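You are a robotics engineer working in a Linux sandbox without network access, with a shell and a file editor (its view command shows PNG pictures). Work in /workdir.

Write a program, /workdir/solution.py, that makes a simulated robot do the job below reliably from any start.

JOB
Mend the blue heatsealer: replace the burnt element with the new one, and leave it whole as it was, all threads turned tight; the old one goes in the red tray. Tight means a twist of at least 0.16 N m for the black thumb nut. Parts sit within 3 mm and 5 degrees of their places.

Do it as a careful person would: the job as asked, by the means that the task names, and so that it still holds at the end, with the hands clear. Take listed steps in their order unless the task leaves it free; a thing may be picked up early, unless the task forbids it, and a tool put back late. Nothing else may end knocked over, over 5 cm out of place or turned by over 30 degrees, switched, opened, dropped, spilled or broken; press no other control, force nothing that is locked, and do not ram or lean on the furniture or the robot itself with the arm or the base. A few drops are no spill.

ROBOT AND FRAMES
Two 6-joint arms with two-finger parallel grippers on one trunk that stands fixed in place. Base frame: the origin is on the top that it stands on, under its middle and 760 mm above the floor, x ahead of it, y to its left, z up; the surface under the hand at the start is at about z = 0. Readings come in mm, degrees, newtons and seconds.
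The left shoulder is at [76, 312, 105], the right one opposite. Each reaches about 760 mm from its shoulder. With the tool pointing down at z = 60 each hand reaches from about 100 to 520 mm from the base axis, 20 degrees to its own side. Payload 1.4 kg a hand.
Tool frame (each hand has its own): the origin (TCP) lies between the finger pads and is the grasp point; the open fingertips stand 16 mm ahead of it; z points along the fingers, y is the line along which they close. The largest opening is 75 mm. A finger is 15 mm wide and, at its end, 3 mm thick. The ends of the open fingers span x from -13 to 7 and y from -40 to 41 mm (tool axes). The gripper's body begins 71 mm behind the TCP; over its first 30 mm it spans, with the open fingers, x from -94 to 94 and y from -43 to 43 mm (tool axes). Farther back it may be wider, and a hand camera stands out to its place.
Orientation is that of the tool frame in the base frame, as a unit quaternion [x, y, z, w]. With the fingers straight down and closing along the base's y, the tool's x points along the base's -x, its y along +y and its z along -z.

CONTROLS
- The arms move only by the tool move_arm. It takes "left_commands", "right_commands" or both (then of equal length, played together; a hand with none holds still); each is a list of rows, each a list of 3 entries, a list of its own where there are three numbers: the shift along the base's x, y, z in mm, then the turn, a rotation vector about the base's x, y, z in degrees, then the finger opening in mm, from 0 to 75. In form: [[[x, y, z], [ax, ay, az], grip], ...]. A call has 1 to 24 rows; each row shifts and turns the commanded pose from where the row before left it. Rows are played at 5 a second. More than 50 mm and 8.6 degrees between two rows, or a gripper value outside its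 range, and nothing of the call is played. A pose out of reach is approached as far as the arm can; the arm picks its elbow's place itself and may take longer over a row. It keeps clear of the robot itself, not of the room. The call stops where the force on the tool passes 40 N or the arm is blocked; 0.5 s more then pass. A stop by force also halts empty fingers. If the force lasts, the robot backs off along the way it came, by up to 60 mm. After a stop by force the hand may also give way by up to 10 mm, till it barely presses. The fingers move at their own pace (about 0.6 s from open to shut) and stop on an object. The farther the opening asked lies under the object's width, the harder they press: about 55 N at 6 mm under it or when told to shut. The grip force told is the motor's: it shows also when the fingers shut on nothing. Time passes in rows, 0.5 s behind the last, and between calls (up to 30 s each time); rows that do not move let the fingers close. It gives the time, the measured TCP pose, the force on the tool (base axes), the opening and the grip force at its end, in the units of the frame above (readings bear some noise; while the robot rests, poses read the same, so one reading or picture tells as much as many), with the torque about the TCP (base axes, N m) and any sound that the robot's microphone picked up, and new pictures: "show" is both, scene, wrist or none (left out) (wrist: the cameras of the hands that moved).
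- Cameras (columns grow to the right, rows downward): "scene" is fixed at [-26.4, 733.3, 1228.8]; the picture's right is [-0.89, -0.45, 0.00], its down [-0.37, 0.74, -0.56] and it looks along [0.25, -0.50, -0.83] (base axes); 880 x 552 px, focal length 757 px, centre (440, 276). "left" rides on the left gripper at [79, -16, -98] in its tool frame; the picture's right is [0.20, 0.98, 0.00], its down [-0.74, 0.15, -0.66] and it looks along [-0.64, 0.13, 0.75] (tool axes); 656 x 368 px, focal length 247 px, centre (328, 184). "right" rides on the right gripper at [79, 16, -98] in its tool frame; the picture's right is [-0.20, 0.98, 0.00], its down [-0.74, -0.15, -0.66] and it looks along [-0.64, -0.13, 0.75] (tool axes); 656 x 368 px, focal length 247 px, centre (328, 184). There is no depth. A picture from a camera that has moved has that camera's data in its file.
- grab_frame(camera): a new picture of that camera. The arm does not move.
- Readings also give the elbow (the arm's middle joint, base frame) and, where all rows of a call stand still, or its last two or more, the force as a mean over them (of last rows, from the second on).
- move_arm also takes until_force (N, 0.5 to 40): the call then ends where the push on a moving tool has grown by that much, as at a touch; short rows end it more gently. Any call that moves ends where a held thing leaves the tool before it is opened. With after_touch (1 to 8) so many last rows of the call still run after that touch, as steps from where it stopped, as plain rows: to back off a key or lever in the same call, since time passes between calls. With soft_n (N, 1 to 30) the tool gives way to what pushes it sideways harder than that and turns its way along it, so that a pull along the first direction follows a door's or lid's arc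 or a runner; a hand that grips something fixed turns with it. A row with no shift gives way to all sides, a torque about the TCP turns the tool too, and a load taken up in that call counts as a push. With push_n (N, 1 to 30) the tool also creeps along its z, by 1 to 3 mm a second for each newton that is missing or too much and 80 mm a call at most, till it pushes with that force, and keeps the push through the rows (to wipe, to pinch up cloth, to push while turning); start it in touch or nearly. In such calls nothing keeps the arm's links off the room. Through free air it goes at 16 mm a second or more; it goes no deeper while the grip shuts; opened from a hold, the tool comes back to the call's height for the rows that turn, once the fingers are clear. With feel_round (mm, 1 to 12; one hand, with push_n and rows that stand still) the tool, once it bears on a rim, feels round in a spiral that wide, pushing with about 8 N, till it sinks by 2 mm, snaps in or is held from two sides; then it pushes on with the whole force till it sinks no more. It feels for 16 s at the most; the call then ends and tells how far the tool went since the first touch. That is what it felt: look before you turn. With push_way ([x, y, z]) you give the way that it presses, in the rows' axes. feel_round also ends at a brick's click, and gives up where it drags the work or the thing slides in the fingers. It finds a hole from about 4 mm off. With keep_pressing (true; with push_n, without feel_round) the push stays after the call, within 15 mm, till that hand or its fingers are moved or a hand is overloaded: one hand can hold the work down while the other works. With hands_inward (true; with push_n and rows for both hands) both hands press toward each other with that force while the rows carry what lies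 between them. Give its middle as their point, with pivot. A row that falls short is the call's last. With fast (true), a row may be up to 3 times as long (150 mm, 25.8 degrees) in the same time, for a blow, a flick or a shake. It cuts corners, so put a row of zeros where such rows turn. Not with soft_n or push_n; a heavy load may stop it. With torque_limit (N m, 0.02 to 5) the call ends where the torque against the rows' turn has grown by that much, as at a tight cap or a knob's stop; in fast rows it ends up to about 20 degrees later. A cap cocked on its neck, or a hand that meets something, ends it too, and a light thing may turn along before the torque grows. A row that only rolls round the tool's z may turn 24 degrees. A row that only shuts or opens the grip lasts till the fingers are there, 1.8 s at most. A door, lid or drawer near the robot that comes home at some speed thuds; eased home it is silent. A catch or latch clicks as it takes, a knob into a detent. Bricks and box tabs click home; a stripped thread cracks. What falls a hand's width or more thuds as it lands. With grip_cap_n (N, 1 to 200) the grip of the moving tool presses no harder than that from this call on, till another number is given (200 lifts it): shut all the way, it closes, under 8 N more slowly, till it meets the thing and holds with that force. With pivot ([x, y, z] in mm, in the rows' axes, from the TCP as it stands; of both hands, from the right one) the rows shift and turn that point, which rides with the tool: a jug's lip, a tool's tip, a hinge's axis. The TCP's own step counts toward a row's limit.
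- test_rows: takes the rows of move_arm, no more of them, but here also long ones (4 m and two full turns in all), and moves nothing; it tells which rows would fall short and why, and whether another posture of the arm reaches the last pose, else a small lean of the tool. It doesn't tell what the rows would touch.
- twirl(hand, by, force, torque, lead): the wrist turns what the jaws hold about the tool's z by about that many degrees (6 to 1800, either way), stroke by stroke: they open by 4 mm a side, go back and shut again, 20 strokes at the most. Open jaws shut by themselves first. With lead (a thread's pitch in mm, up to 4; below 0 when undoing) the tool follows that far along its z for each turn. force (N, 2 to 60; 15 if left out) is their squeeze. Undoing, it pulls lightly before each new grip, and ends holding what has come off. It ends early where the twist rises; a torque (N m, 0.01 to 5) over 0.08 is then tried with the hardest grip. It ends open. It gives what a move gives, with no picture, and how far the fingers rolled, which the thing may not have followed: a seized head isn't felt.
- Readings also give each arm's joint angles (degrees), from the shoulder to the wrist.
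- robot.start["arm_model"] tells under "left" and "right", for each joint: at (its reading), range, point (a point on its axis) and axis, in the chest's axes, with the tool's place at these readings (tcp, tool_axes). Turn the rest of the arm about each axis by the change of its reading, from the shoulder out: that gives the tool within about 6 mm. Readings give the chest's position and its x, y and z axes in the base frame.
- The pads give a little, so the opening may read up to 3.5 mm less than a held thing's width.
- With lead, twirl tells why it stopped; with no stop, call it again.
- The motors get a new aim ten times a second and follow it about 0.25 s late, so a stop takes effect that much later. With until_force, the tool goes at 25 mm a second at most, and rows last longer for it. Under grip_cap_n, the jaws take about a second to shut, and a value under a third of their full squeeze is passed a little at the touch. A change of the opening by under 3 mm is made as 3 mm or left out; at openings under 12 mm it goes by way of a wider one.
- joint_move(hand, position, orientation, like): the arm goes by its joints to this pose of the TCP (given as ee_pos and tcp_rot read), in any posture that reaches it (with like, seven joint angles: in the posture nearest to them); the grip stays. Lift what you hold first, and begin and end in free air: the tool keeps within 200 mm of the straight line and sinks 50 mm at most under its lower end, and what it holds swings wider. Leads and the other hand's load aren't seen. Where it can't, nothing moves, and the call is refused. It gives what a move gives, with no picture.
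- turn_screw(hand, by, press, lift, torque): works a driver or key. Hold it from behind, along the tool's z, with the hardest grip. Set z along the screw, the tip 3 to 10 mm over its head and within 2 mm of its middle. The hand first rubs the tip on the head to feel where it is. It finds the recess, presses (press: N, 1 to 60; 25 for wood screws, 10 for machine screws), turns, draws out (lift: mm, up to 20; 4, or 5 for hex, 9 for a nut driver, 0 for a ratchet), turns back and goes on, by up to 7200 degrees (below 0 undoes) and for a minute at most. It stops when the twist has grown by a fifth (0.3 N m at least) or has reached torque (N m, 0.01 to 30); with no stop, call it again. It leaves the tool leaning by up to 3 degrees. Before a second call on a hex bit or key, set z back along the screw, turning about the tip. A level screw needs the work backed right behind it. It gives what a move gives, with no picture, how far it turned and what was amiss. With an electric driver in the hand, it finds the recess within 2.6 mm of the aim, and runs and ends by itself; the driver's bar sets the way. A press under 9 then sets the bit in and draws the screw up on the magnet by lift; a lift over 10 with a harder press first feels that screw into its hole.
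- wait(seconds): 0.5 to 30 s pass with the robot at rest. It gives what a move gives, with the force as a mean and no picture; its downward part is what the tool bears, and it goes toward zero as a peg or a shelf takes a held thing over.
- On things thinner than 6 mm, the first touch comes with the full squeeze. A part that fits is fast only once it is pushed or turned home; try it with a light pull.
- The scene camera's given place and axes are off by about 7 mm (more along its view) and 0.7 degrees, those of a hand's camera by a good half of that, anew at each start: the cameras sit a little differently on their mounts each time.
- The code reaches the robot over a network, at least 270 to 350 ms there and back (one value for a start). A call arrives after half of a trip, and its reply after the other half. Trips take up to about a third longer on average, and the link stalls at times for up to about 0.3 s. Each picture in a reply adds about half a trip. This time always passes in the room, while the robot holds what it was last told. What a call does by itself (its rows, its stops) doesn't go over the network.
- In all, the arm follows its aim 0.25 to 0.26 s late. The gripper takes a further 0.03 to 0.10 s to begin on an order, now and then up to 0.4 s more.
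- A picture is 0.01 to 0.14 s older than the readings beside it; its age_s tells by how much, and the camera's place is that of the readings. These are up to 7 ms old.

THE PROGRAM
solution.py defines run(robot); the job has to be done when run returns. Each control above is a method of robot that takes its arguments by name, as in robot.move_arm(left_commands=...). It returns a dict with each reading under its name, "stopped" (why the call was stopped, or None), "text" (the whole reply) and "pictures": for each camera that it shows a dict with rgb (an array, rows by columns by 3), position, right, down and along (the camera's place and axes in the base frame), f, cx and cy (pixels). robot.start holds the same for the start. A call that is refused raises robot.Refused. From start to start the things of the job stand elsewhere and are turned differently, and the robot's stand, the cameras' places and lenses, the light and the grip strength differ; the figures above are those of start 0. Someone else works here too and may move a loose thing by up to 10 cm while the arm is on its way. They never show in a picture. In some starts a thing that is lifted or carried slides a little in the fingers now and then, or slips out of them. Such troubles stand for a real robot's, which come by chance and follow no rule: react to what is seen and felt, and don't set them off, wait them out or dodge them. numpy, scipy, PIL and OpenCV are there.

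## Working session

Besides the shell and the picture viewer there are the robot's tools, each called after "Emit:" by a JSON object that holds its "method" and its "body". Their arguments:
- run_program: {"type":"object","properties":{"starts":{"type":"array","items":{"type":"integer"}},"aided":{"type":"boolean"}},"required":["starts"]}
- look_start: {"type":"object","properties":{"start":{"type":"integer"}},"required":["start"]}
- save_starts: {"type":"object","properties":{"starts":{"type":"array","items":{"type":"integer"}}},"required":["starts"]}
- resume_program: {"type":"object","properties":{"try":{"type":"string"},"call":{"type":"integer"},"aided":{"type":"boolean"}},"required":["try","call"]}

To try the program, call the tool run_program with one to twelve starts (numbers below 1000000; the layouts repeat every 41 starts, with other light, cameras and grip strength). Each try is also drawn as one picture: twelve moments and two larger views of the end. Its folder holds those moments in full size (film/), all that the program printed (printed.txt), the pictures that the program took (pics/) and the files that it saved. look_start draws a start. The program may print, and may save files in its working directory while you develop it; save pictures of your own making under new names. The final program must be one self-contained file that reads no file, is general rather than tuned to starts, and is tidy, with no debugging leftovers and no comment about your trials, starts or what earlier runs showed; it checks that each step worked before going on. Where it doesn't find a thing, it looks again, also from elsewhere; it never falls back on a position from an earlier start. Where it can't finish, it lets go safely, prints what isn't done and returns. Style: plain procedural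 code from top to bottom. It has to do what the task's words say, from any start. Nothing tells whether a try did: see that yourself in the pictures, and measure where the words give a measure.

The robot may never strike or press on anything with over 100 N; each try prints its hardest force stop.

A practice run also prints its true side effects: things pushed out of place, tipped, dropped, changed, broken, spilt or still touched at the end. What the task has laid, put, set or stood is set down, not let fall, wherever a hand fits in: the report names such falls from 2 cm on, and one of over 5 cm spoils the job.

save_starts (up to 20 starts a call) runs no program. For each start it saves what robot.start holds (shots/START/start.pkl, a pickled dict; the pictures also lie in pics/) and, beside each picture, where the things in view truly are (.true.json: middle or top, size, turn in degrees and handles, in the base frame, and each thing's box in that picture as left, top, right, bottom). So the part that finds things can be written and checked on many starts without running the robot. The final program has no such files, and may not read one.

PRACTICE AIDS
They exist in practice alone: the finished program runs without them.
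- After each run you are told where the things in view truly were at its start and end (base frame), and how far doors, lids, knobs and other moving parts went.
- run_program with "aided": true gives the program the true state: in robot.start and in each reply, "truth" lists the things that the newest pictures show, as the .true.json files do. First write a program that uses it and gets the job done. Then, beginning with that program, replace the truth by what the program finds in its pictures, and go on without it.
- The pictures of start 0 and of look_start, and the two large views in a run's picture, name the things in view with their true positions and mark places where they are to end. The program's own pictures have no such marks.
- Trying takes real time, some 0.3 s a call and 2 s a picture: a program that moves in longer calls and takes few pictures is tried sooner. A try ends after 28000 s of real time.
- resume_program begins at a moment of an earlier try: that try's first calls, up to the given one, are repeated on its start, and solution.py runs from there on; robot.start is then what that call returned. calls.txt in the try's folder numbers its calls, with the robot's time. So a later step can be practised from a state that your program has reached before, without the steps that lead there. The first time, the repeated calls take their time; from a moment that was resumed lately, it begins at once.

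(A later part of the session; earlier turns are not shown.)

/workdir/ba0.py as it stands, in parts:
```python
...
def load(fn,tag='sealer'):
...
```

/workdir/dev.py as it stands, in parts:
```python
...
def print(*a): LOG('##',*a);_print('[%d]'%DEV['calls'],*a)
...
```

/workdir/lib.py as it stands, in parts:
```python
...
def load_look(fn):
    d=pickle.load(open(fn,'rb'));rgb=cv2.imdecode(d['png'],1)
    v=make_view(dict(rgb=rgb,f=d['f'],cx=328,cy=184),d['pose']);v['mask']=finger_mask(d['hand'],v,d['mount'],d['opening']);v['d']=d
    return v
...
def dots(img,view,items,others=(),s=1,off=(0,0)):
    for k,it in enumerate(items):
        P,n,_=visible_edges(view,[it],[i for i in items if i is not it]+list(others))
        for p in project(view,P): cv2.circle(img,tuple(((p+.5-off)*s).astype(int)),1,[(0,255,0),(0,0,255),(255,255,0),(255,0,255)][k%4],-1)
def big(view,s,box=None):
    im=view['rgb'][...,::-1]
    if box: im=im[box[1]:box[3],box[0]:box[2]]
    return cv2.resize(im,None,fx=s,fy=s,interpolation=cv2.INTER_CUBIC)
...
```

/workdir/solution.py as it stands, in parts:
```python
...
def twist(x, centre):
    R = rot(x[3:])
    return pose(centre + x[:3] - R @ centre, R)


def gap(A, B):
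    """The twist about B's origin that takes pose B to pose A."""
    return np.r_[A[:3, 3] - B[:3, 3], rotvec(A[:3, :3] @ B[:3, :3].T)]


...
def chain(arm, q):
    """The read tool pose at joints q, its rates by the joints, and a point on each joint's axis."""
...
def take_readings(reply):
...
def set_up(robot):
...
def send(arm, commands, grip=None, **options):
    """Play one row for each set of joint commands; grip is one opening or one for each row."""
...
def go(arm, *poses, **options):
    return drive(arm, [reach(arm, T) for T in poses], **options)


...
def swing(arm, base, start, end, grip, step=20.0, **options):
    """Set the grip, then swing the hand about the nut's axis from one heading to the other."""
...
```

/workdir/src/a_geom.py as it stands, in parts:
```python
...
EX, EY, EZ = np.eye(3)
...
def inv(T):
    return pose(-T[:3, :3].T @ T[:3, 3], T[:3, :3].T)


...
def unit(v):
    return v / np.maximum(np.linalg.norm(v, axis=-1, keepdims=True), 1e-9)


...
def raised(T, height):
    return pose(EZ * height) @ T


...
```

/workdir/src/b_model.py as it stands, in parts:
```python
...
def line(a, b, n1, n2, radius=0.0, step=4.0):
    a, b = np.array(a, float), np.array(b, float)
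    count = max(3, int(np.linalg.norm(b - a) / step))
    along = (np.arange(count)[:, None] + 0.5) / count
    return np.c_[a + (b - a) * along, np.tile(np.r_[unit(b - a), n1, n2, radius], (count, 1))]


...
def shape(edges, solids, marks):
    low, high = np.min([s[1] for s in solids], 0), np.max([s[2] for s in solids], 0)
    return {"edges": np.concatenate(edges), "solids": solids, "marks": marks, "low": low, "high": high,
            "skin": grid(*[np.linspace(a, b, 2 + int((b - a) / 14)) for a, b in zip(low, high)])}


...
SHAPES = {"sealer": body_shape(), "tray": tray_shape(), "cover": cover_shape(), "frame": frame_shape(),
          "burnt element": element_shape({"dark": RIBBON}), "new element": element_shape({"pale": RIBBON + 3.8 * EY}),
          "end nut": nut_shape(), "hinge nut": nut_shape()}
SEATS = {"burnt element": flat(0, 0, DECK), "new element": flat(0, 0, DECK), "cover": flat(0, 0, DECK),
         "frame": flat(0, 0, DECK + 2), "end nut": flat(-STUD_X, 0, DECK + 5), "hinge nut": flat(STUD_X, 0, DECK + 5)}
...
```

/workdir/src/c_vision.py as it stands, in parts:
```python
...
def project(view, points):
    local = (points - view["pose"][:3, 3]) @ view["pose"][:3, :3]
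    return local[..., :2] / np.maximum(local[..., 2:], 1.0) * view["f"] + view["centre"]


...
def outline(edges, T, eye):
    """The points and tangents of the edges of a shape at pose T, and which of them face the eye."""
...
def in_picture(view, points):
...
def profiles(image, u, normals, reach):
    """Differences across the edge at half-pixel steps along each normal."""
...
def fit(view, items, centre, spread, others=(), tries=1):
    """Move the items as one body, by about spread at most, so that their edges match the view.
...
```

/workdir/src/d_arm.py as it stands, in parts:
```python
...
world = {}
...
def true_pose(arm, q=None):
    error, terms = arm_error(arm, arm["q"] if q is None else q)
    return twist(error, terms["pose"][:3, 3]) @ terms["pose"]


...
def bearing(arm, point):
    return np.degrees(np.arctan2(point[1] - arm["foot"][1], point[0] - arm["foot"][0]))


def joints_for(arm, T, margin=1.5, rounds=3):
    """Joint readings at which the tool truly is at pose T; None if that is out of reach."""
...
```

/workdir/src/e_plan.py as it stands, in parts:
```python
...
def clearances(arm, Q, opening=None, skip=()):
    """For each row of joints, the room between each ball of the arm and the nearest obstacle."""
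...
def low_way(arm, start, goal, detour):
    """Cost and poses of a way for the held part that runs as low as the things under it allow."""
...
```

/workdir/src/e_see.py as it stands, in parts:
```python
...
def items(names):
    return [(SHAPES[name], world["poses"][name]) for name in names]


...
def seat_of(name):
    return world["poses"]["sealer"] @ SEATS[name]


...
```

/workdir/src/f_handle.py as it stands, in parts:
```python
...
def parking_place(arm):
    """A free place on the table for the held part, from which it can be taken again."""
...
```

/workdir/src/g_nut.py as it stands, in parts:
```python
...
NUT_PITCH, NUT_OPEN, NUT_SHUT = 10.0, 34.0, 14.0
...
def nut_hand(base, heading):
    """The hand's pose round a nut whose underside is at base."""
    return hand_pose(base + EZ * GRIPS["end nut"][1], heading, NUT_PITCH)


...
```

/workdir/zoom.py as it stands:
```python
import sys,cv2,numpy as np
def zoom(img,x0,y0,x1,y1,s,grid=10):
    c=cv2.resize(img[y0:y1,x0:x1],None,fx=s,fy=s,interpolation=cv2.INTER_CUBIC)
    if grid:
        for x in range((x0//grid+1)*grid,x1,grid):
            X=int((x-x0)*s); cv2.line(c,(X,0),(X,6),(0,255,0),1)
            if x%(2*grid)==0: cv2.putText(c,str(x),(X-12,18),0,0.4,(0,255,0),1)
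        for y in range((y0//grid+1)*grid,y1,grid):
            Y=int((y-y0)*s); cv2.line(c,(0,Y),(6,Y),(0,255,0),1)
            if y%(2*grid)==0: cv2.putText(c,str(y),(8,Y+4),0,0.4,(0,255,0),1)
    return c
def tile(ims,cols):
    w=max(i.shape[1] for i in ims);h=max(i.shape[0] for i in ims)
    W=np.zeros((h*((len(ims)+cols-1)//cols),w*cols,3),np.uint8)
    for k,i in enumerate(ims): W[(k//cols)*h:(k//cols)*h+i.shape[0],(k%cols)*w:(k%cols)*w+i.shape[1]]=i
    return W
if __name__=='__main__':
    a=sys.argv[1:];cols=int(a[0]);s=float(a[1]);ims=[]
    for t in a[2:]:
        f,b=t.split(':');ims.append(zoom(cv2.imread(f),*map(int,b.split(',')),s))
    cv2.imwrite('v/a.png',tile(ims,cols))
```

```bash
cd /workdir && cat >> lib.py <<'E'
def load_ck(run,name):
    w,d=pickle.load(open(glob.glob('/workdir/runs/%s*'%run)[0]+'/ck_%s.pkl'%name,'rb'));world.clear();world.update(w);return world
E
cat > t12.py <<'E'
from lib import *
for run,ck in(('014_start4','end'),('014_start0','3')):
  load_ck(run,ck)
  for hand,name in(('left','hinge nut'),('right','end nut')):
    arm=world['arms'][hand];base=seat_of(name)[:3,3];print(run,hand,bearing(arm,base))
    for h in bearing(arm,base)+np.arange(-110,111,10):
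        qs=[joints_for(arm,raised(nut_hand(base,h),u),3) for u in(0,22)]
        if any(q is None for q in qs): print('  %.0f none'%h);continue
        r=clearances(arm,np.array(qs),NUT_OPEN,SEATS).min(0)
        print('  %.0f fingers %.0f (%d) rest %.0f (%d)'%(h,r[:14].min(),r[:14].argmin(),r[14:].min(),14+r[14:].argmin()),qs[0].round())
E
python t12.py
```

```text
014_start4 left -16.19856462499781
  -126 none
  -116 none
  -106 none
  -96 none
  -86 fingers 9 (0) rest -12 (28) [ 19.  19.  89.  68.  80. -73.]
  -76 fingers 9 (7) rest 6 (28) [ 18.  19.  89.  67.  81. -63.]
  -66 fingers 8 (7) rest 23 (28) [ 18.  19.  89.  65.  82. -53.]
  -56 fingers 8 (0) rest 40 (28) [ 18.  19.  89.  64.  84. -43.]
  -46 fingers 8 (0) rest 43 (20) [ 18.  19.  89.  63.  85. -34.]
  -36 fingers 5 (7) rest 40 (20) [ 17.  19.  89.  63.  86. -24.]
  -26 fingers 3 (7) rest 38 (20) [ 17.  20.  89.  62.  88. -15.]
  -16 fingers 2 (7) rest 37 (20) [16. 20. 89. 62. 90. -5.]
  -6 fingers 1 (7) rest 37 (20) [16. 20. 88. 62. 91.  4.]
  4 fingers 1 (7) rest 39 (20) [16. 20. 88. 63. 93. 14.]
  14 fingers 3 (7) rest 37 (17) [15. 20. 88. 63. 94. 24.]
  24 fingers 5 (7) rest 33 (17) [15. 20. 88. 64. 96. 33.]
  34 fingers 8 (7) rest 29 (14) [15. 19. 88. 65. 97. 43.]
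  44 fingers 8 (7) rest 18 (14) [14. 19. 88. 67. 98. 53.]
  54 fingers 1 (6) rest 10 (14) [14. 19. 89. 68. 99. 63.]
  64 fingers -3 (6) rest 7 (14) [14. 19. 89. 70. 99. 73.]
  74 fingers -2 (6) rest 8 (14) [ 14.  19.  89.  72. 100.  83.]
  84 fingers 7 (6) rest 13 (15) [14. 19. 89. 74. 99. 93.]
  94 none
014_start4 right 37.724650982962395
  -72 none
  -62 fingers 8 (7) rest 74 (28) [ 38.  36.  63.  79.  98. 101.]
  -52 fingers 8 (7) rest 76 (28) [38. 36. 63. 77. 99. 91.]
  -42 fingers 8 (0) rest 77 (39) [38. 36. 63. 75. 98. 81.]
  -32 fingers 6 (7) rest 77 (39) [38. 36. 63. 74. 98. 71.]
  -22 fingers 3 (7) rest 77 (39) [38. 36. 63. 72. 97. 61.]
  -12 fingers 2 (7) rest 77 (39) [38. 36. 63. 70. 96. 51.]
  -2 fingers 1 (7) rest 77 (39) [38. 36. 63. 69. 95. 41.]
  8 fingers 1 (7) rest 77 (39) [38. 36. 63. 68. 93. 31.]
  18 fingers 2 (7) rest 76 (39) [39. 36. 63. 67. 92. 22.]
  28 fingers 4 (7) rest 76 (39) [39. 36. 63. 67. 90. 12.]
  38 fingers 7 (0) rest 76 (39) [39. 36. 63. 67. 88.  2.]
  48 fingers 7 (0) rest 76 (39) [39. 36. 63. 67. 87. -7.]
  58 fingers 7 (0) rest 76 (39) [ 40.  36.  63.  67.  85. -17.]
  68 fingers 8 (0) rest 76 (39) [ 40.  36.  63.  68.  83. -26.]
  78 fingers 8 (0) rest 76 (39) [ 40.  36.  63.  69.  82. -36.]
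  88 fingers 8 (0) rest 76 (39) [ 41.  36.  63.  70.  81. -46.]
  98 fingers 8 (0) rest 76 (39) [ 41.  36.  63.  72.  80. -56.]
  108 fingers 8 (0) rest 76 (39) [ 41.  36.  63.  73.  79. -66.]
  118 fingers 8 (0) rest 76 (39) [ 41.  36.  63.  75.  78. -76.]
  128 fingers 8 (7) rest 76 (39) [ 41.  36.  63.  77.  78. -86.]
  138 fingers 6 (0) rest 76 (39) [ 41.  36.  63.  79.  78. -96.]
  148 none
014_start0 left -20.88530688450864
  -131 none
  -121 none
  -111 none
  -101 none
  -91 none
  -81 fingers 8 (7) rest -5 (28) [ 24.  26.  81.  72.  81. -57.]
  -71 fingers 8 (7) rest 13 (28) [ 24.  26.  81.  70.  82. -47.]
  -61 fingers 7 (7) rest 30 (28) [ 23.  26.  81.  69.  83. -38.]
  -51 fingers 7 (7) rest 44 (20) [ 23.  26.  81.  68.  84. -28.]
  -41 fingers 7 (7) rest 40 (20) [ 23.  26.  81.  68.  86. -18.]
  -31 fingers 5 (7) rest 38 (20) [22. 26. 81. 67. 88. -9.]
  -21 fingers 3 (7) rest 37 (20) [22. 26. 81. 67. 89.  1.]
  -11 fingers 2 (7) rest 36 (20) [22. 26. 81. 67. 91. 10.]
  -1 fingers 2 (7) rest 37 (20) [21. 25. 81. 68. 92. 20.]
  9 fingers 3 (7) rest 39 (20) [21. 25. 81. 68. 94. 29.]
  19 fingers 5 (7) rest 34 (17) [21. 25. 81. 69. 95. 39.]
  29 fingers 7 (7) rest 31 (17) [21. 25. 81. 71. 97. 49.]
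  39 fingers 8 (7) rest 23 (14) [20. 25. 81. 72. 98. 59.]
  49 fingers 6 (6) rest 14 (14) [20. 25. 81. 74. 98. 69.]
  59 fingers -2 (6) rest 8 (14) [20. 25. 81. 75. 99. 79.]
  69 fingers -2 (6) rest 8 (14) [20. 25. 81. 77. 99. 89.]
  79 fingers 2 (6) rest 11 (14) [20. 25. 82. 79. 99. 99.]
  89 none
014_start0 right 34.2137108893697
  -76 none
  -66 fingers 8 (7) rest 62 (28) [31. 31. 72. 79. 98. 95.]
  -56 fingers 8 (7) rest 61 (28) [31. 31. 72. 77. 98. 85.]
  -46 fingers 8 (7) rest 65 (28) [31. 31. 72. 75. 98. 75.]
  -36 fingers 7 (7) rest 76 (28) [31. 31. 72. 73. 98. 65.]
  -26 fingers 4 (7) rest 78 (21) [31. 31. 72. 72. 97. 55.]
  -16 fingers 2 (7) rest 78 (21) [31. 31. 72. 70. 96. 45.]
  -6 fingers 1 (7) rest 78 (21) [31. 31. 72. 69. 94. 35.]
  4 fingers 1 (7) rest 78 (21) [31. 31. 72. 68. 93. 25.]
  14 fingers 1 (7) rest 78 (21) [32. 32. 72. 68. 91. 16.]
  24 fingers 3 (7) rest 78 (21) [32. 32. 71. 68. 89.  6.]
  34 fingers 5 (7) rest 78 (21) [32. 32. 71. 68. 88. -3.]
  44 fingers 8 (0) rest 78 (21) [ 33.  32.  71.  68.  86. -13.]
  54 fingers 8 (0) rest 79 (21) [ 33.  32.  71.  68.  84. -23.]
  64 fingers 8 (0) rest 79 (21) [ 33.  32.  71.  69.  83. -32.]
  74 fingers 9 (7) rest 79 (21) [ 33.  32.  71.  70.  81. -42.]
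  84 fingers 9 (7) rest 79 (21) [ 34.  32.  71.  72.  80. -52.]
  94 fingers 9 (0) rest 79 (21) [ 34.  32.  71.  73.  79. -62.]
  104 fingers 8 (0) rest 79 (21) [ 34.  32.  70.  75.  78. -72.]
  114 fingers 8 (0) rest 78 (21) [ 34.  32.  70.  77.  78. -82.]
  124 fingers 8 (0) rest 78 (21) [ 34.  32.  70.  79.  78. -92.]
  134 none
  144 none
```

```bash
cd /workdir && cat > exp1.py <<'E'

np.set_printoptions(suppress=True, precision=2, linewidth=170)
def run(robot):
    set_up(robot);arm=world['arms']['right']
    base=np.array([400.,-120,150])
    go(arm,nut_hand(base,0))
    def show(t): print(t,'cmd-q',arm['command']-arm['q'],gap(chain(arm,arm['q'])[0],nut_hand(base,0)))
    for mode,step in(('fast',20),('slow',7)):
        for k in range(7):
            swing(arm,base,0,110,34,step);swing(arm,base,110,0,34,step);show(mode)
    for k in range(6):
        swing(arm,base,0,110,14,20);swing(arm,base,110,0,34,20);show('grip')
    for k in range(6):
        for j in range(4):
            send(arm,[arm['command']+np.array([0,.5,-.5,.3,0,0])*(-1)**j])
        swing(arm,base,0,50,34,20);swing(arm,base,50,0,34,20);show('small')
E
cat src/*.py exp1.py > solution.py
```

```text
(no output)
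```

Emit:
{"method": "run_program", "body": {"starts": [0], "aided": true}}

```text
start 0: the program crashed; ended at 2 s after 1 calls; force stops 0; side effects: none; picture: runs/015_start0/film.png
truly, at the start (base frame, mm): element middle [260.0, -130.0, 18.0], turned -90.0 degrees; brown element cover middle [400.0, 38.0, 65.0], turned -90.0 degrees; clamp frame middle [400.0, 38.0, 68.0], turned -90.0 degrees; black thumb nut middle [400.0, 152.0, 73.0], turned -90.0 degrees; black thumb nut middle [400.0, -76.0, 73.0], turned -90.0 degrees; burnt element middle [400.0, 38.0, 64.0], turned -90.0 degrees; scrap tray top [440.0, -270.0, 4.0], turned 0.0 degrees; red tray middle [440.0, -270.0, 11.0], turned 0.0 degrees; blue heatsealer middle [394.0, 154.0, 167.0], turned -90.0 degrees; filled white mailer middle [427.0, 841.0, 23.0], turned 90.0 degrees
truly, at the end (base frame, mm): element middle [260.0, -130.0, 18.0], turned -90.0 degrees; brown element cover middle [400.0, 38.0, 65.0], turned -90.0 degrees; clamp frame middle [400.0, 38.0, 68.0], turned -90.0 degrees; black thumb nut middle [400.0, 152.0, 73.0], turned -90.0 degrees; black thumb nut middle [400.0, -76.0, 73.0], turned -90.0 degrees; burnt element middle [400.0, 38.0, 64.0], turned -90.0 degrees; scrap tray top [440.0, -270.0, 4.0], turned 0.0 degrees; red tray middle [440.0, -270.0, 11.0], turned 0.0 degrees; blue heatsealer middle [394.0, 154.0, 167.0], turned -90.0 degrees; leaflet middle [738.0, 10.0, 133.0], turned -96.0 degrees; filled white mailer middle [427.0, 841.0, 23.0], turned 90.0 degrees
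Traceback (most recent call last):
  File "solution.py", line 1631, in run
    swing(arm,base,0,110,34,step);swing(arm,base,110,0,34,step);show(mode)
    ~~~~~^^^^^^^^^^^^^^^^^^^^^^^^
  File "solution.py", line 1366, in swing
    stops = [arm["q"]] + [reach(arm, nut_hand(base, heading)) for heading in headings]
                          ~~~~~^^^^^^^^^^^^^^^^^^^^^^^^^^^^^^
  File "solution.py", line 736, in reach
    raise Trouble("the %s hand cannot reach where it has to" % arm["hand"])
<run_path>.Trouble: the right hand cannot reach where it has to
```

```bash
cd /workdir && sed -i 's/\[400.,-120,150\]/[380.,-90,120]/; s/0,110,/-10,90,/g; s/110,0,/90,-10,/g; s/nut_hand(base,0)/nut_hand(base,-10)/g; s/base,0,50/base,-10,50/; s/base,50,0/base,50,-10/' exp1.py && cat src/*.py exp1.py > solution.py
```

```text
(no output)
```

Emit:
{"method": "run_program", "body": {"starts": [0], "aided": true}}

```text
start 0: the program ran to its end; ended at 164 s after 77 calls; force stops 0; side effects: none; picture: runs/016_start0/film.png
truly, at the start (base frame, mm): element middle [260.0, -130.0, 18.0], turned -90.0 degrees; brown element cover middle [400.0, 38.0, 65.0], turned -90.0 degrees; clamp frame middle [400.0, 38.0, 68.0], turned -90.0 degrees; black thumb nut middle [400.0, 152.0, 73.0], turned -90.0 degrees; black thumb nut middle [400.0, -76.0, 73.0], turned -90.0 degrees; burnt element middle [400.0, 38.0, 64.0], turned -90.0 degrees; scrap tray top [440.0, -270.0, 4.0], turned 0.0 degrees; red tray middle [440.0, -270.0, 11.0], turned 0.0 degrees; blue heatsealer middle [394.0, 154.0, 167.0], turned -90.0 degrees; filled white mailer middle [427.0, 841.0, 23.0], turned 90.0 degrees
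truly, at the end (base frame, mm): element middle [260.0, -130.0, 18.0], turned -90.0 degrees; brown element cover middle [400.0, 38.0, 65.0], turned -90.0 degrees; clamp frame middle [400.0, 38.0, 68.0], turned -90.0 degrees; black thumb nut middle [400.0, 152.0, 73.0], turned -90.0 degrees; black thumb nut middle [400.0, -76.0, 73.0], turned -90.0 degrees; burnt element middle [400.0, 38.0, 64.0], turned -90.0 degrees; scrap tray top [440.0, -270.0, 4.0], turned 0.0 degrees; blue heatsealer middle [394.0, 154.0, 167.0], turned -90.0 degrees; red tray middle [440.0, -270.0, 11.0], turned 0.0 degrees; leaflet middle [738.0, 10.0, 133.0], turned -96.0 degrees; filled white mailer middle [427.0, 841.0, 23.0], turned 90.0 degrees
fast cmd-q [-0.27  0.17  0.31  0.52  0.34  0.51] [ 0.2   0.4  -1.5  -0.06  0.11  0.21]
fast cmd-q [-0.3  -0.19  0.4  -0.2   0.17  0.35] [-1.7  -1.1  -0.8  -0.47  0.49  0.05]
fast cmd-q [-0.24 -0.47 -0.3   0.35  0.2   0.45] [ 0.9   0.1   0.1  -0.07 -0.13  0.09]
fast cmd-q [-0.13 -0.51  0.08  0.36  0.41  0.42] [-0.6  -0.9  -0.7  -0.03  0.22 -0.02]
fast cmd-q [-0.06 -0.5   0.42  0.43  0.61  0.59] [ 0.3  -0.3  -0.6   0.19  0.2   0.11]
fast cmd-q [-0.2  -0.61  0.47  0.38  0.36  0.48] [ 0.4  -0.    0.1   0.06 -0.03  0.1 ]
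fast cmd-q [-0.24 -0.7   0.54  0.17  0.41  0.42] [-0.8  -0.2  -0.1  -0.04  0.22  0.09]
slow cmd-q [-0.23  0.15  0.22  0.21  0.2   0.13] [ 2.2   1.    0.8   0.07 -0.26 -0.24]
slow cmd-q [-0.15 -0.65  0.52 -0.06  0.37  0.51] [-1.5  -1.6  -0.4  -0.24  0.47  0.07]
slow cmd-q [-0.24  0.31  0.52 -0.08  0.11  0.55] [-1.   -1.5  -0.9  -0.49  0.37  0.17]
slow cmd-q [-0.28 -0.14 -0.16 -0.06  0.38  0.41] [-1.   -0.2   3.4   0.16 -0.15  0.11]
slow cmd-q [-0.17 -0.49  0.23  0.18  0.45  0.65] [ 1.4   0.5   3.3   0.36 -0.4   0.24]
slow cmd-q [-0.08 -0.36  0.32 -0.1   0.56  0.58] [-1.6  -1.6   0.7  -0.02  0.45  0.09]
slow cmd-q [-0.19  0.4   0.17  0.23  0.24  0.72] [-0.9  -1.5  -0.7  -0.28  0.24  0.3 ]
grip cmd-q [-0.11  0.31  0.63 -0.44  0.42  0.63] [-2.1  -2.1   0.   -0.35  0.7   0.17]
grip cmd-q [-0.21  0.2   0.36 -0.46  0.2   0.47] [ 0.1  -0.6   3.8  -0.07 -0.13  0.09]
grip cmd-q [-0.25  0.08  0.25 -0.08  0.19  0.63] [-2.2  -1.9  -0.8  -0.49  0.49  0.28]
grip cmd-q [-0.19 -0.5   0.83 -0.52  0.28  0.57] [-1.9  -1.8   1.2  -0.37  0.48  0.18]
grip cmd-q [-0.26  0.41  0.5  -0.35  0.18  0.62] [-1.8  -1.6   0.   -0.49  0.49  0.28]
grip cmd-q [-0.15 -0.02  0.66 -0.68  0.4   0.7 ] [-2.4  -2.1   0.1  -0.46  0.83  0.28]
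small cmd-q [-0.24  0.3   0.68 -0.4   0.41  0.62] [-2.4  -1.3  -0.3  -0.36  0.7   0.29]
small cmd-q [-0.14  0.07  0.6  -0.24  0.38  0.62] [-1.3  -1.5   0.2  -0.25  0.47  0.19]
small cmd-q [-0.18 -0.43  0.73 -0.7   0.25  0.46] [-2.5  -2.3   1.3  -0.46  0.6   0.05]
small cmd-q [-0.2   0.39  0.63 -0.29  0.47  0.68] [-1.6  -1.    0.8  -0.15  0.46  0.31]
small cmd-q [-0.16 -0.65  0.81 -0.47  0.37  0.6 ] [-1.7  -1.6   1.3  -0.25  0.47  0.19]
small cmd-q [-0.18  0.43  0.81 -0.39  0.21  0.6 ] [-1.   -1.6   0.8  -0.38  0.36  0.18]
```

```bash
cd /workdir && cat > exp2.py <<'E'

def send(arm, commands, grip=None, **options):
    grips = np.broadcast_to(arm["grip"] if grip is None else grip, len(commands))
    aim=arm.setdefault('aim',chain(arm,arm['command'])[0]);rows=[]
    for q,g in zip(commands,grips):
        step=gap(chain(arm,q)[0],aim).round(1);aim=twist(step,aim[:3,3])@aim
        rows.append([step[:3].tolist(),step[3:].tolist(),float(g)])
    reply = world["robot"].move_arm(**{arm["hand"] + "_commands": rows}, **options)
    take_readings(reply);arm.update(command=commands[-1],grip=rows[-1][2],aim=aim)
    return reply
E
cat src/*.py exp1.py exp2.py > solution.py
```

```text
(no output)
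```

Emit:
{"method": "run_program", "body": {"starts": [0], "aided": true}}

```text
start 0: the program ran to its end; ended at 164 s after 77 calls; force stops 0; side effects: none; picture: runs/017_start0/film.png
truly, at the start (base frame, mm): element middle [260.0, -130.0, 18.0], turned -90.0 degrees; brown element cover middle [400.0, 38.0, 65.0], turned -90.0 degrees; clamp frame middle [400.0, 38.0, 68.0], turned -90.0 degrees; black thumb nut middle [400.0, 152.0, 73.0], turned -90.0 degrees; black thumb nut middle [400.0, -76.0, 73.0], turned -90.0 degrees; burnt element middle [400.0, 38.0, 64.0], turned -90.0 degrees; scrap tray top [440.0, -270.0, 4.0], turned 0.0 degrees; red tray middle [440.0, -270.0, 11.0], turned 0.0 degrees; blue heatsealer middle [394.0, 154.0, 167.0], turned -90.0 degrees; filled white mailer middle [427.0, 841.0, 23.0], turned 90.0 degrees
truly, at the end (base frame, mm): element middle [260.0, -130.0, 18.0], turned -90.0 degrees; brown element cover middle [400.0, 38.0, 65.0], turned -90.0 degrees; clamp frame middle [400.0, 38.0, 68.0], turned -90.0 degrees; black thumb nut middle [400.0, 152.0, 73.0], turned -90.0 degrees; black thumb nut middle [400.0, -76.0, 73.0], turned -90.0 degrees; burnt element middle [400.0, 38.0, 64.0], turned -90.0 degrees; scrap tray top [440.0, -270.0, 4.0], turned 0.0 degrees; blue heatsealer middle [394.0, 154.0, 167.0], turned -90.0 degrees; red tray middle [440.0, -270.0, 11.0], turned 0.0 degrees; leaflet middle [738.0, 10.0, 133.0], turned -96.0 degrees; filled white mailer middle [427.0, 841.0, 23.0], turned 90.0 degrees
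fast cmd-q [-0.29  0.35  0.21  0.63  0.26  0.39] [ 0.8   1.   -1.2  -0.07 -0.13  0.09]
fast cmd-q [-0.22  0.05 -0.4   0.58  0.28  0.23] [ 1.4   1.   -0.3   0.06 -0.26 -0.13]
fast cmd-q [-0.25 -0.52  0.08  0.31  0.12  0.29] [-0.6  -0.6  -1.3  -0.38  0.12 -0.06]
fast cmd-q [-0.13 -0.56  0.26  0.25  0.74  0.39] [-1.    0.3  -0.1   0.21  0.31 -0.  ]
fast cmd-q [-0.07 -0.48  0.14  0.38  0.5   0.58] [-0.3  -0.7  -0.9  -0.04  0.22  0.09]
fast cmd-q [-0.3  -0.61  0.49 -0.04  0.14  0.49] [-1.2  -0.7   0.3  -0.4   0.14  0.18]
fast cmd-q [-0.15  0.49 -0.54  0.87  0.45  0.55] [ 2.4   1.4   0.5   0.36 -0.51  0.13]
slow cmd-q [-0.17 -0.59 -0.17  0.62  0.45  0.54] [ 2.1   1.3   1.6   0.36 -0.51  0.13]
slow cmd-q [-0.14  0.46 -0.47  0.64  0.33  0.45] [ 2.1   0.7   0.3   0.15 -0.38 -0.01]
slow cmd-q [-0.15 -0.45 -0.11  0.87  0.47  0.65] [ 0.7   0.3  -1.    0.15 -0.15  0.22]
slow cmd-q [-0.26  0.34 -0.12  0.83  0.28  0.55] [ 0.7   0.5  -1.8  -0.08 -0.13  0.2 ]
slow cmd-q [-0.25 -0.66  0.15  0.03  0.42  0.51] [-2.1  -0.8  -1.7  -0.36  0.59  0.18]
slow cmd-q [-0.16 -0.45  0.01  0.53  0.34  0.3 ] [-0.4  -0.6  -0.4  -0.04 -0.02 -0.14]
slow cmd-q [-0.15 -0.43 -0.14  0.62  0.49  0.52] [-0.5  -0.3  -1.9  -0.04  0.22  0.09]
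grip cmd-q [-0.23  0.17  0.22  0.5   0.33  0.32] [ 0.5   0.6  -1.   -0.05 -0.02 -0.03]
grip cmd-q [-0.14 -0.14 -0.13  0.23  0.19  0.2 ] [ 1.4   0.1   0.9  -0.05 -0.25 -0.25]
grip cmd-q [-0.18 -0.25 -0.43  0.59  0.48  0.39] [ 1.2   1.1   0.6   0.28 -0.28  0.  ]
grip cmd-q [-0.16 -0.34  0.26  0.39  0.44  0.5 ] [ 0.1   0.1   0.2   0.06 -0.03  0.1 ]
grip cmd-q [-0.27 -0.38 -0.74  0.49  0.18  0.52] [-0.1  -0.1  -0.4  -0.19 -0.12  0.19]
grip cmd-q [-0.2   0.25 -0.03  0.85  0.28  0.48] [ 0.9   0.3  -1.9  -0.07 -0.13  0.09]
small cmd-q [-0.1  -0.64 -0.5   0.47  0.53  0.33] [ 1.    0.6  -0.2   0.19 -0.04 -0.12]
small cmd-q [-0.16 -0.51 -0.46  0.48  0.29  0.29] [ 1.5   0.6   0.2   0.06 -0.26 -0.13]
small cmd-q [-0.18  0.24  0.05  0.3   0.35  0.12] [-0.6  -0.3  -2.   -0.22  0.34 -0.28]
small cmd-q [-0.26  0.06  0.04  0.21  0.17  0.16] [-1.1  -0.6  -2.3  -0.46  0.37 -0.17]
small cmd-q [-0.21 -0.07  0.38  0.17  0.24  0.57] [-0.1  -0.4  -0.6  -0.28  0.13  0.19]
small cmd-q [-0.21 -0.17 -0.44  0.52  0.28  0.13] [ 1.3   0.9   0.    0.07 -0.26 -0.24]
```

```bash
cd /workdir && cat >> lib.py <<'E'
def at_look(run,ck,n):
    load_ck(run,ck);v=load_look(glob.glob('/workdir/runs/%s*'%run)[0]+'/looks/%03d.pkl'%n);d=v['d']
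    world.update(poses=dict(d['poses']),near=dict(d['near']),fixtures=list(d['fixtures']),fallen=set(d['fallen']),fitted=list(d['fitted']))
    arm=world['arms'][d['hand']];arm.update(q=d['q'],play=d['play'],opening=d['opening'],held=d['held'],hold=d['hold']);return arm,v
def rel(T): g=inv(world['poses']['sealer'])@T;return '(%.1f %.1f %.1f|%.1f %.1f %.1f)'%(*g[:3,3],*Rotation.from_matrix(g[:3,:3]).as_euler('xyz',degrees=True))
E
cat > t12.py <<'E'
from lib import *
arm,v=at_look('014_start0',2,11)
goal=parking_place(arm);print(rel(goal))
start, grip = true_pose(arm) @ arm["hold"], inv(arm["hold"]);print(rel(start))
for detour in [np.zeros(2),np.array([45.,0]),np.array([-45.,0])]:
    cost,way=low_way(arm,start,goal,detour);print(cost)
    for T in way:
        q=joints_for(arm,T@grip)
        print('  ',rel(T),None if q is None else (q.round(),clearances(arm,q[None]).min().round(1)))
E
python t12.py | head -50
```

```text
(-190.0 20.0 0.0|0.0 0.0 -64.4)
(-115.0 1.1 87.4|0.0 0.2 43.7)
469.946821684913
   (-115.0 1.1 92.0|0.0 0.2 43.7) None
   (-118.2 2.0 92.0|0.0 0.2 39.0) (array([ 34.,  32.,  65.,  86.,  78., -97.]), np.float64(22.1))
   (-121.5 2.8 92.0|0.0 0.2 34.3) (array([ 33.,  31.,  66.,  84.,  78., -93.]), np.float64(22.0))
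   (-124.7 3.6 92.0|0.0 0.2 29.6) (array([ 33.,  30.,  67.,  83.,  78., -88.]), np.float64(22.0))
   (-128.0 4.4 92.0|0.0 0.2 24.9) (array([ 33.,  30.,  68.,  82.,  78., -84.]), np.float64(22.3))
   (-131.3 5.2 92.0|0.0 0.2 20.2) (array([ 32.,  29.,  69.,  81.,  78., -80.]), np.float64(23.2))
   (-134.5 6.1 92.0|0.0 0.2 15.5) (array([ 32.,  28.,  70.,  80.,  78., -75.]), np.float64(24.8))
   (-137.8 6.9 92.0|0.0 0.1 10.8) (array([ 32.,  28.,  71.,  79.,  78., -71.]), np.float64(26.8))
   (-141.1 7.7 88.0|0.0 0.1 6.1) (array([ 31.,  27.,  73.,  77.,  79., -67.]), np.float64(24.3))
   (-144.3 8.5 88.0|0.0 0.1 1.4) (array([ 31.,  26.,  74.,  76.,  79., -62.]), np.float64(26.3))
   (-147.6 9.3 84.0|0.0 0.1 -3.3) (array([ 30.,  26.,  76.,  74.,  79., -58.]), np.float64(24.6))
   (-150.8 10.2 84.0|0.0 0.1 -8.0) (array([ 30.,  25.,  77.,  73.,  80., -54.]), np.float64(25.9))
   (-154.1 11.0 80.0|0.0 0.1 -12.7) (array([ 29.,  25.,  78.,  71.,  80., -49.]), np.float64(24.6))
   (-157.4 11.8 72.0|0.0 0.1 -17.4) (array([ 29.,  24.,  81.,  69.,  81., -45.]), np.float64(21.8))
   (-160.6 12.6 68.0|0.0 0.1 -22.1) (array([ 28.,  24.,  83.,  67.,  81., -41.]), np.float64(22.3))
   (-163.9 13.4 40.0|0.0 0.1 -26.8) (array([ 28.,  24.,  89.,  60.,  82., -37.]), np.float64(15.2))
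   (-167.2 14.3 36.0|0.0 0.1 -31.5) (array([ 27.,  23.,  90.,  59.,  83., -33.]), np.float64(15.2))
   (-170.4 15.1 32.0|0.0 0.1 -36.2) (array([ 27.,  23.,  92.,  57.,  83., -28.]), np.float64(14.7))
   (-173.7 15.9 28.0|0.0 0.0 -40.9) (array([ 26.,  23.,  93.,  56.,  84., -24.]), np.float64(14.9))
   (-176.9 16.7 28.0|0.0 0.0 -45.6) (array([ 26.,  22.,  94.,  55.,  85., -20.]), np.float64(16.8))
   (-180.2 17.5 24.0|0.0 0.0 -50.3) (array([ 25.,  22.,  95.,  54.,  85., -16.]), np.float64(15.6))
   (-183.5 18.4 20.0|0.0 0.0 -55.0) (array([ 25.,  22.,  96.,  53.,  86., -12.]), np.float64(15.4))
   (-186.7 19.2 16.0|0.0 0.0 -59.7) (array([24., 21., 98., 51., 87., -8.]), np.float64(16.4))
   (-190.0 20.0 12.0|0.0 0.0 -64.4) (array([24., 21., 99., 50., 88., -4.]), np.float64(18.6))
548.5468216849131
   (-115.0 1.1 92.0|0.0 0.2 43.7) None
   (-117.8 -3.4 92.0|0.0 0.2 39.7) (array([ 33.,  33.,  63.,  86.,  78., -98.]), np.float64(23.2))
   (-120.6 -7.8 92.0|0.0 0.2 35.7) (array([ 33.,  34.,  62.,  86.,  78., -95.]), np.float64(23.5))
   (-123.4 -12.2 92.0|0.0 0.2 31.7) (array([ 32.,  34.,  61.,  86.,  78., -92.]), np.float64(24.4))
   (-126.3 -16.3 92.0|0.0 0.2 27.7) (array([ 31.,  35.,  60.,  86.,  78., -88.]), np.float64(25.3))
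   (-129.1 -20.1 92.0|0.0 0.2 23.7) (array([ 31.,  35.,  59.,  86.,  78., -85.]), np.float64(26.6))
   (-131.9 -23.6 88.0|0.0 0.2 19.7) (array([ 30.,  36.,  59.,  84.,  78., -81.]), np.float64(23.3))
   (-134.7 -26.7 88.0|0.0 0.2 15.7) (array([ 30.,  36.,  59.,  84.,  78., -78.]), np.float64(24.0))
   (-137.5 -29.4 88.0|0.0 0.1 11.7) (array([ 29.,  36.,  58.,  83.,  78., -74.]), np.float64(24.8))
   (-140.3 -31.5 88.0|0.0 0.1 7.7) (array([ 29.,  37.,  58.,  83.,  78., -71.]), np.float64(25.7))
   (-143.1 -33.2 88.0|0.0 0.1 3.7) (array([ 28.,  37.,  58.,  82.,  79., -67.]), np.float64(26.6))
   (-145.9 -34.3 84.0|0.0 0.1 -0.3) (array([ 28.,  36.,  59.,  81.,  79., -64.]), np.float64(24.4))
   (-148.7 -34.8 84.0|0.0 0.1 -4.3) (array([ 27.,  36.,  60.,  80.,  79., -60.]), np.float64(25.5))
   (-151.5 -34.7 84.0|0.0 0.1 -8.3) (array([ 27.,  36.,  60.,  79.,  80., -56.]), np.float64(26.7))
   (-154.3 -34.0 80.0|0.0 0.1 -12.4) (array([ 26.,  35.,  62.,  77.,  80., -53.]), np.float64(25.2))
   (-157.0 -32.7 72.0|0.0 0.1 -16.4) (array([ 26.,  34.,  66.,  74.,  80., -49.]), np.float64(22.3))
   (-159.8 -30.8 68.0|0.0 0.1 -20.4) (array([ 26.,  33.,  68.,  72.,  81., -45.]), np.float64(22.4))
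   (-162.6 -28.3 40.0|0.0 0.1 -24.4) (array([ 26.,  33.,  75.,  65.,  81., -42.]), np.float64(15.0))
   (-165.3 -25.3 36.0|0.0 0.1 -28.4) (array([ 25.,  32.,  78.,  63.,  82., -38.]), np.float64(14.7))
   (-168.1 -21.7 36.0|0.0 0.1 -32.4) (array([ 25.,  31.,  79.,  62.,  82., -34.]), np.float64(16.0))
   (-170.8 -17.6 32.0|0.0 0.1 -36.4) (array([ 25.,  30.,  82.,  60.,  83., -30.]), np.float64(15.2))
   (-173.6 -13.1 28.0|0.0 0.0 -40.4) (array([ 25.,  29.,  85.,  59.,  84., -27.]), np.float64(15.1))
```

```bash
cd /workdir && cat > vd.py <<'E'
from lib import *
# usage: vd.py run cols scale n...  : looks with the model drawn in
run=sys.argv[1];cols=int(sys.argv[2]);s=float(sys.argv[3]);ims=[]
for n in sys.argv[4:]:
    v=load_look(glob.glob('runs/%s*'%run)[0]+'/looks/%03d.pkl'%int(n));im=big(v,s).copy();d=v['d']
    its=[(SHAPES[k],T) for k,T in d['poses'].items()]
    try: dots(im,v,its,s=s)
    except Exception as e: print(e)
    cv2.putText(im,n,(5,20),0,.7,(0,255,0),2);ims.append(im)
cv2.imwrite('v/a.png',tile(ims,cols))
E
python vd.py 014_start0 2 1.2 32 33 35 36 47 49
```

```text
(no output)
```

View /workdir/v/a.png

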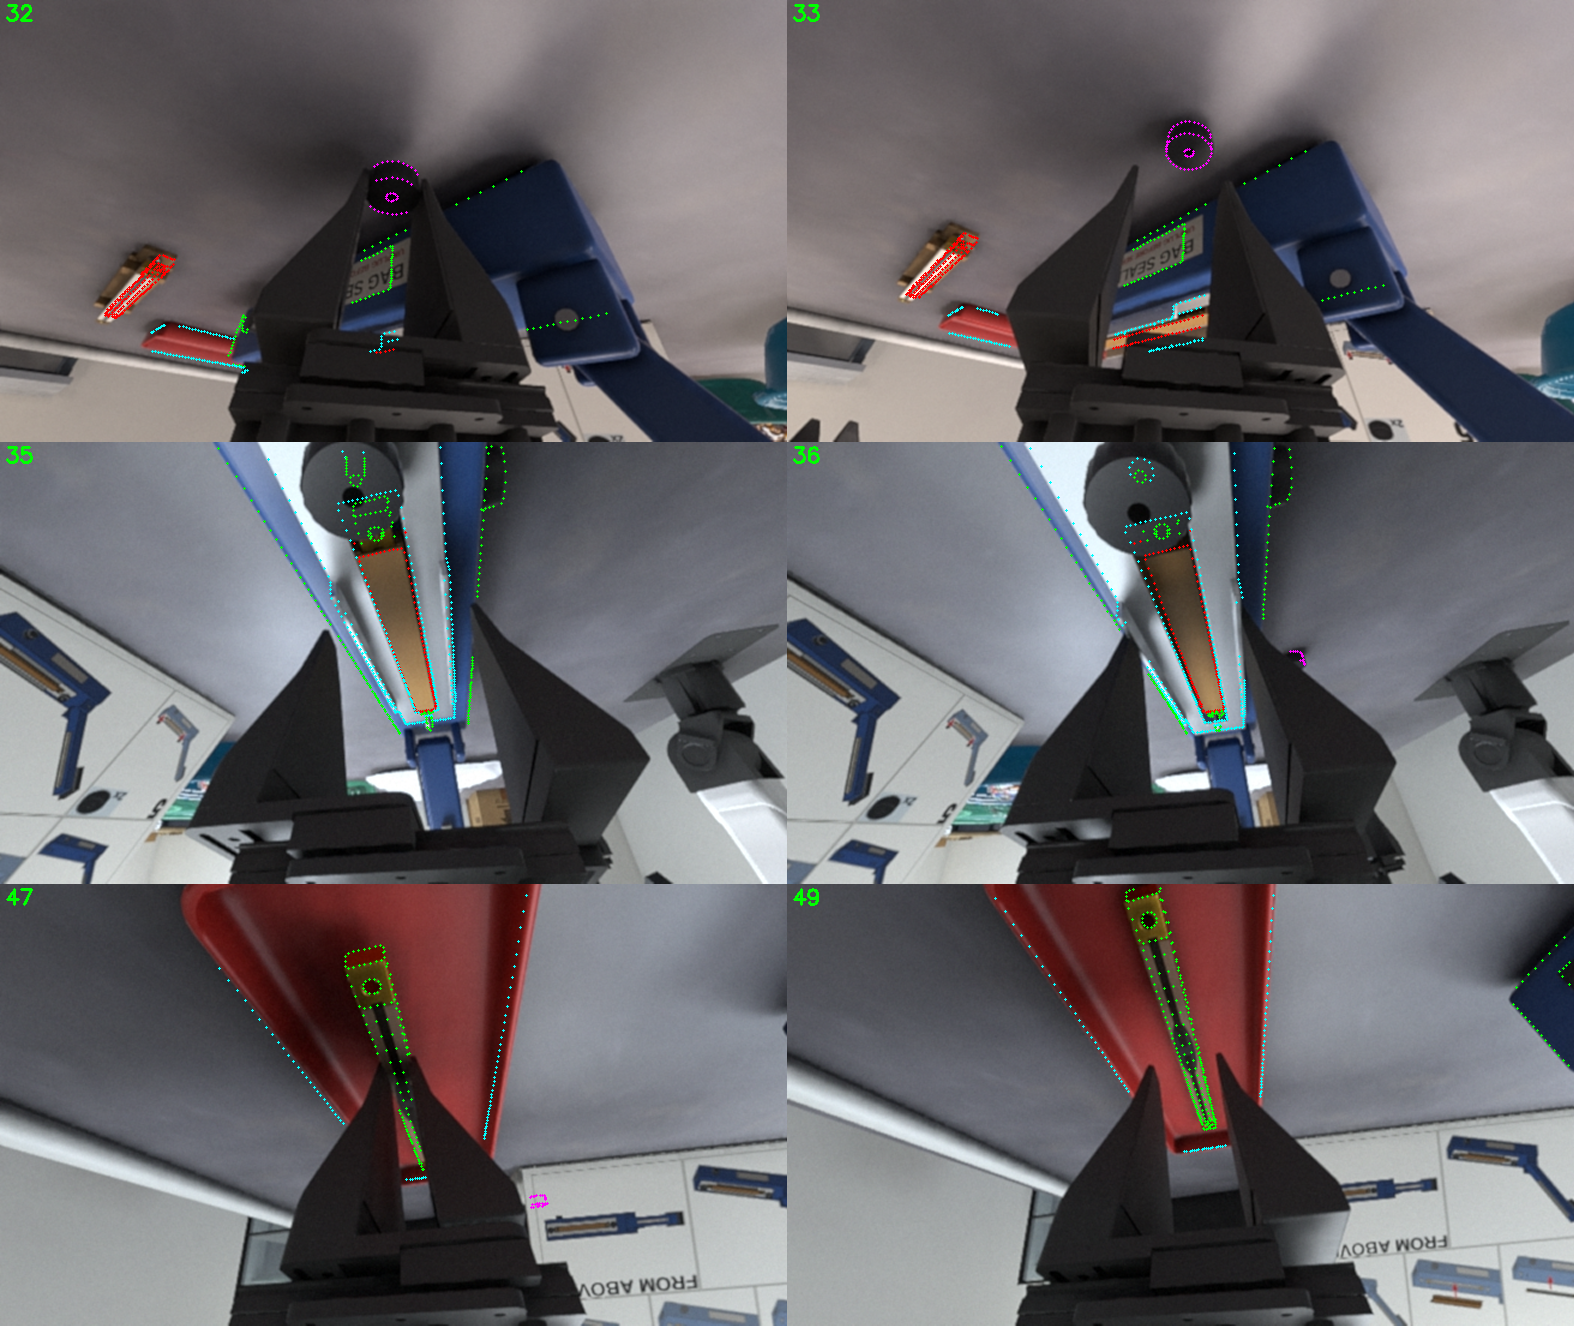

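```bash
cd /workdir && python vd.py 014_start0 2 1.2 24 25 26 27 29 33 && cat > t13.py <<'E'
from lib import *
r=5.6
for n in (1,2,24,25,26,27,32,33):
    v=load_look('runs/014_start0/looks/%03d.pkl'%n);S=v['d']['poses']['sealer']
    its=[(SHAPES[k],v['d']['poses'][k]) for k in ['sealer']+v['d']['fitted']]
    f=fit(v,its,v['pose'][:3,3],np.array([8,8,8,2,2,2.])/(1 if n in(1,24) else 3),tries=3);S=f['move']@S
    out=[]
    for x in np.arange(180,200,.5):
        e=np.r_[line((x-r,34.5,10),(x-r,34.5,54.4),EX,EY,r,3),line((x-r,-34,10),(x-r,34,10),EX,-EZ,r,3),line((x-r,-34,54.4),(x-r,34,54.4),EX,EZ,r,3),line((x-r,-34.5,10),(x-r,-34.5,54.4),EX,-EY,r,3)]
        P,t,ok=outline(e,S,v['pose'][:3,3]);ok&=in_picture(v,P)
        if ok.sum()<4: continue
        P,t=P[ok],t[ok];al=unit(project(v,P+.1*t)-project(v,P));s,_=profiles(v['image'],project(v,P),np.c_[al[:,1],-al[:,0]],1)
        out.append((np.linalg.norm(s[:,s.shape[1]//2],axis=1).mean().round(1),x,ok.sum()))
    print(n,round(f['share'],2),sorted(out)[::-1][:3])
E
python t13.py
```

```text
1 0.84 [(np.float32(31.7), np.float64(194.0), np.int64(36)), (np.float32(31.4), np.float64(194.5), np.int64(36)), (np.float32(31.4), np.float64(193.5), np.int64(36))]
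2 0.82 [(np.float32(28.1), np.float64(195.5), np.int64(36)), (np.float32(27.7), np.float64(196.0), np.int64(36)), (np.float32(24.2), np.float64(195.0), np.int64(36))]
24 0.8 [(np.float32(5.3), np.float64(199.5), np.int64(17)), (np.float32(5.0), np.float64(189.5), np.int64(18)), (np.float32(5.0), np.float64(189.0), np.int64(18))]
25 0.8 [(np.float32(24.5), np.float64(195.0), np.int64(36)), (np.float32(24.4), np.float64(195.5), np.int64(36)), (np.float32(22.6), np.float64(194.5), np.int64(36))]
26 0.89 [(np.float32(0.5), np.float64(180.0), np.int64(4)), (np.float32(0.4), np.float64(180.5), np.int64(4)), (np.float32(0.3), np.float64(181.0), np.int64(4))]
27 0.8 [(np.float32(6.6), np.float64(197.0), np.int64(13)), (np.float32(6.4), np.float64(196.5), np.int64(13)), (np.float32(3.6), np.float64(196.0), np.int64(13))]
32 0.64 [(np.float32(12.9), np.float64(197.5), np.int64(36)), (np.float32(12.2), np.float64(197.0), np.int64(36)), (np.float32(8.8), np.float64(196.5), np.int64(36))]
33 0.67 [(np.float32(14.4), np.float64(182.0), np.int64(36)), (np.float32(13.1), np.float64(181.5), np.int64(36)), (np.float32(11.9), np.float64(182.5), np.int64(36))]
```

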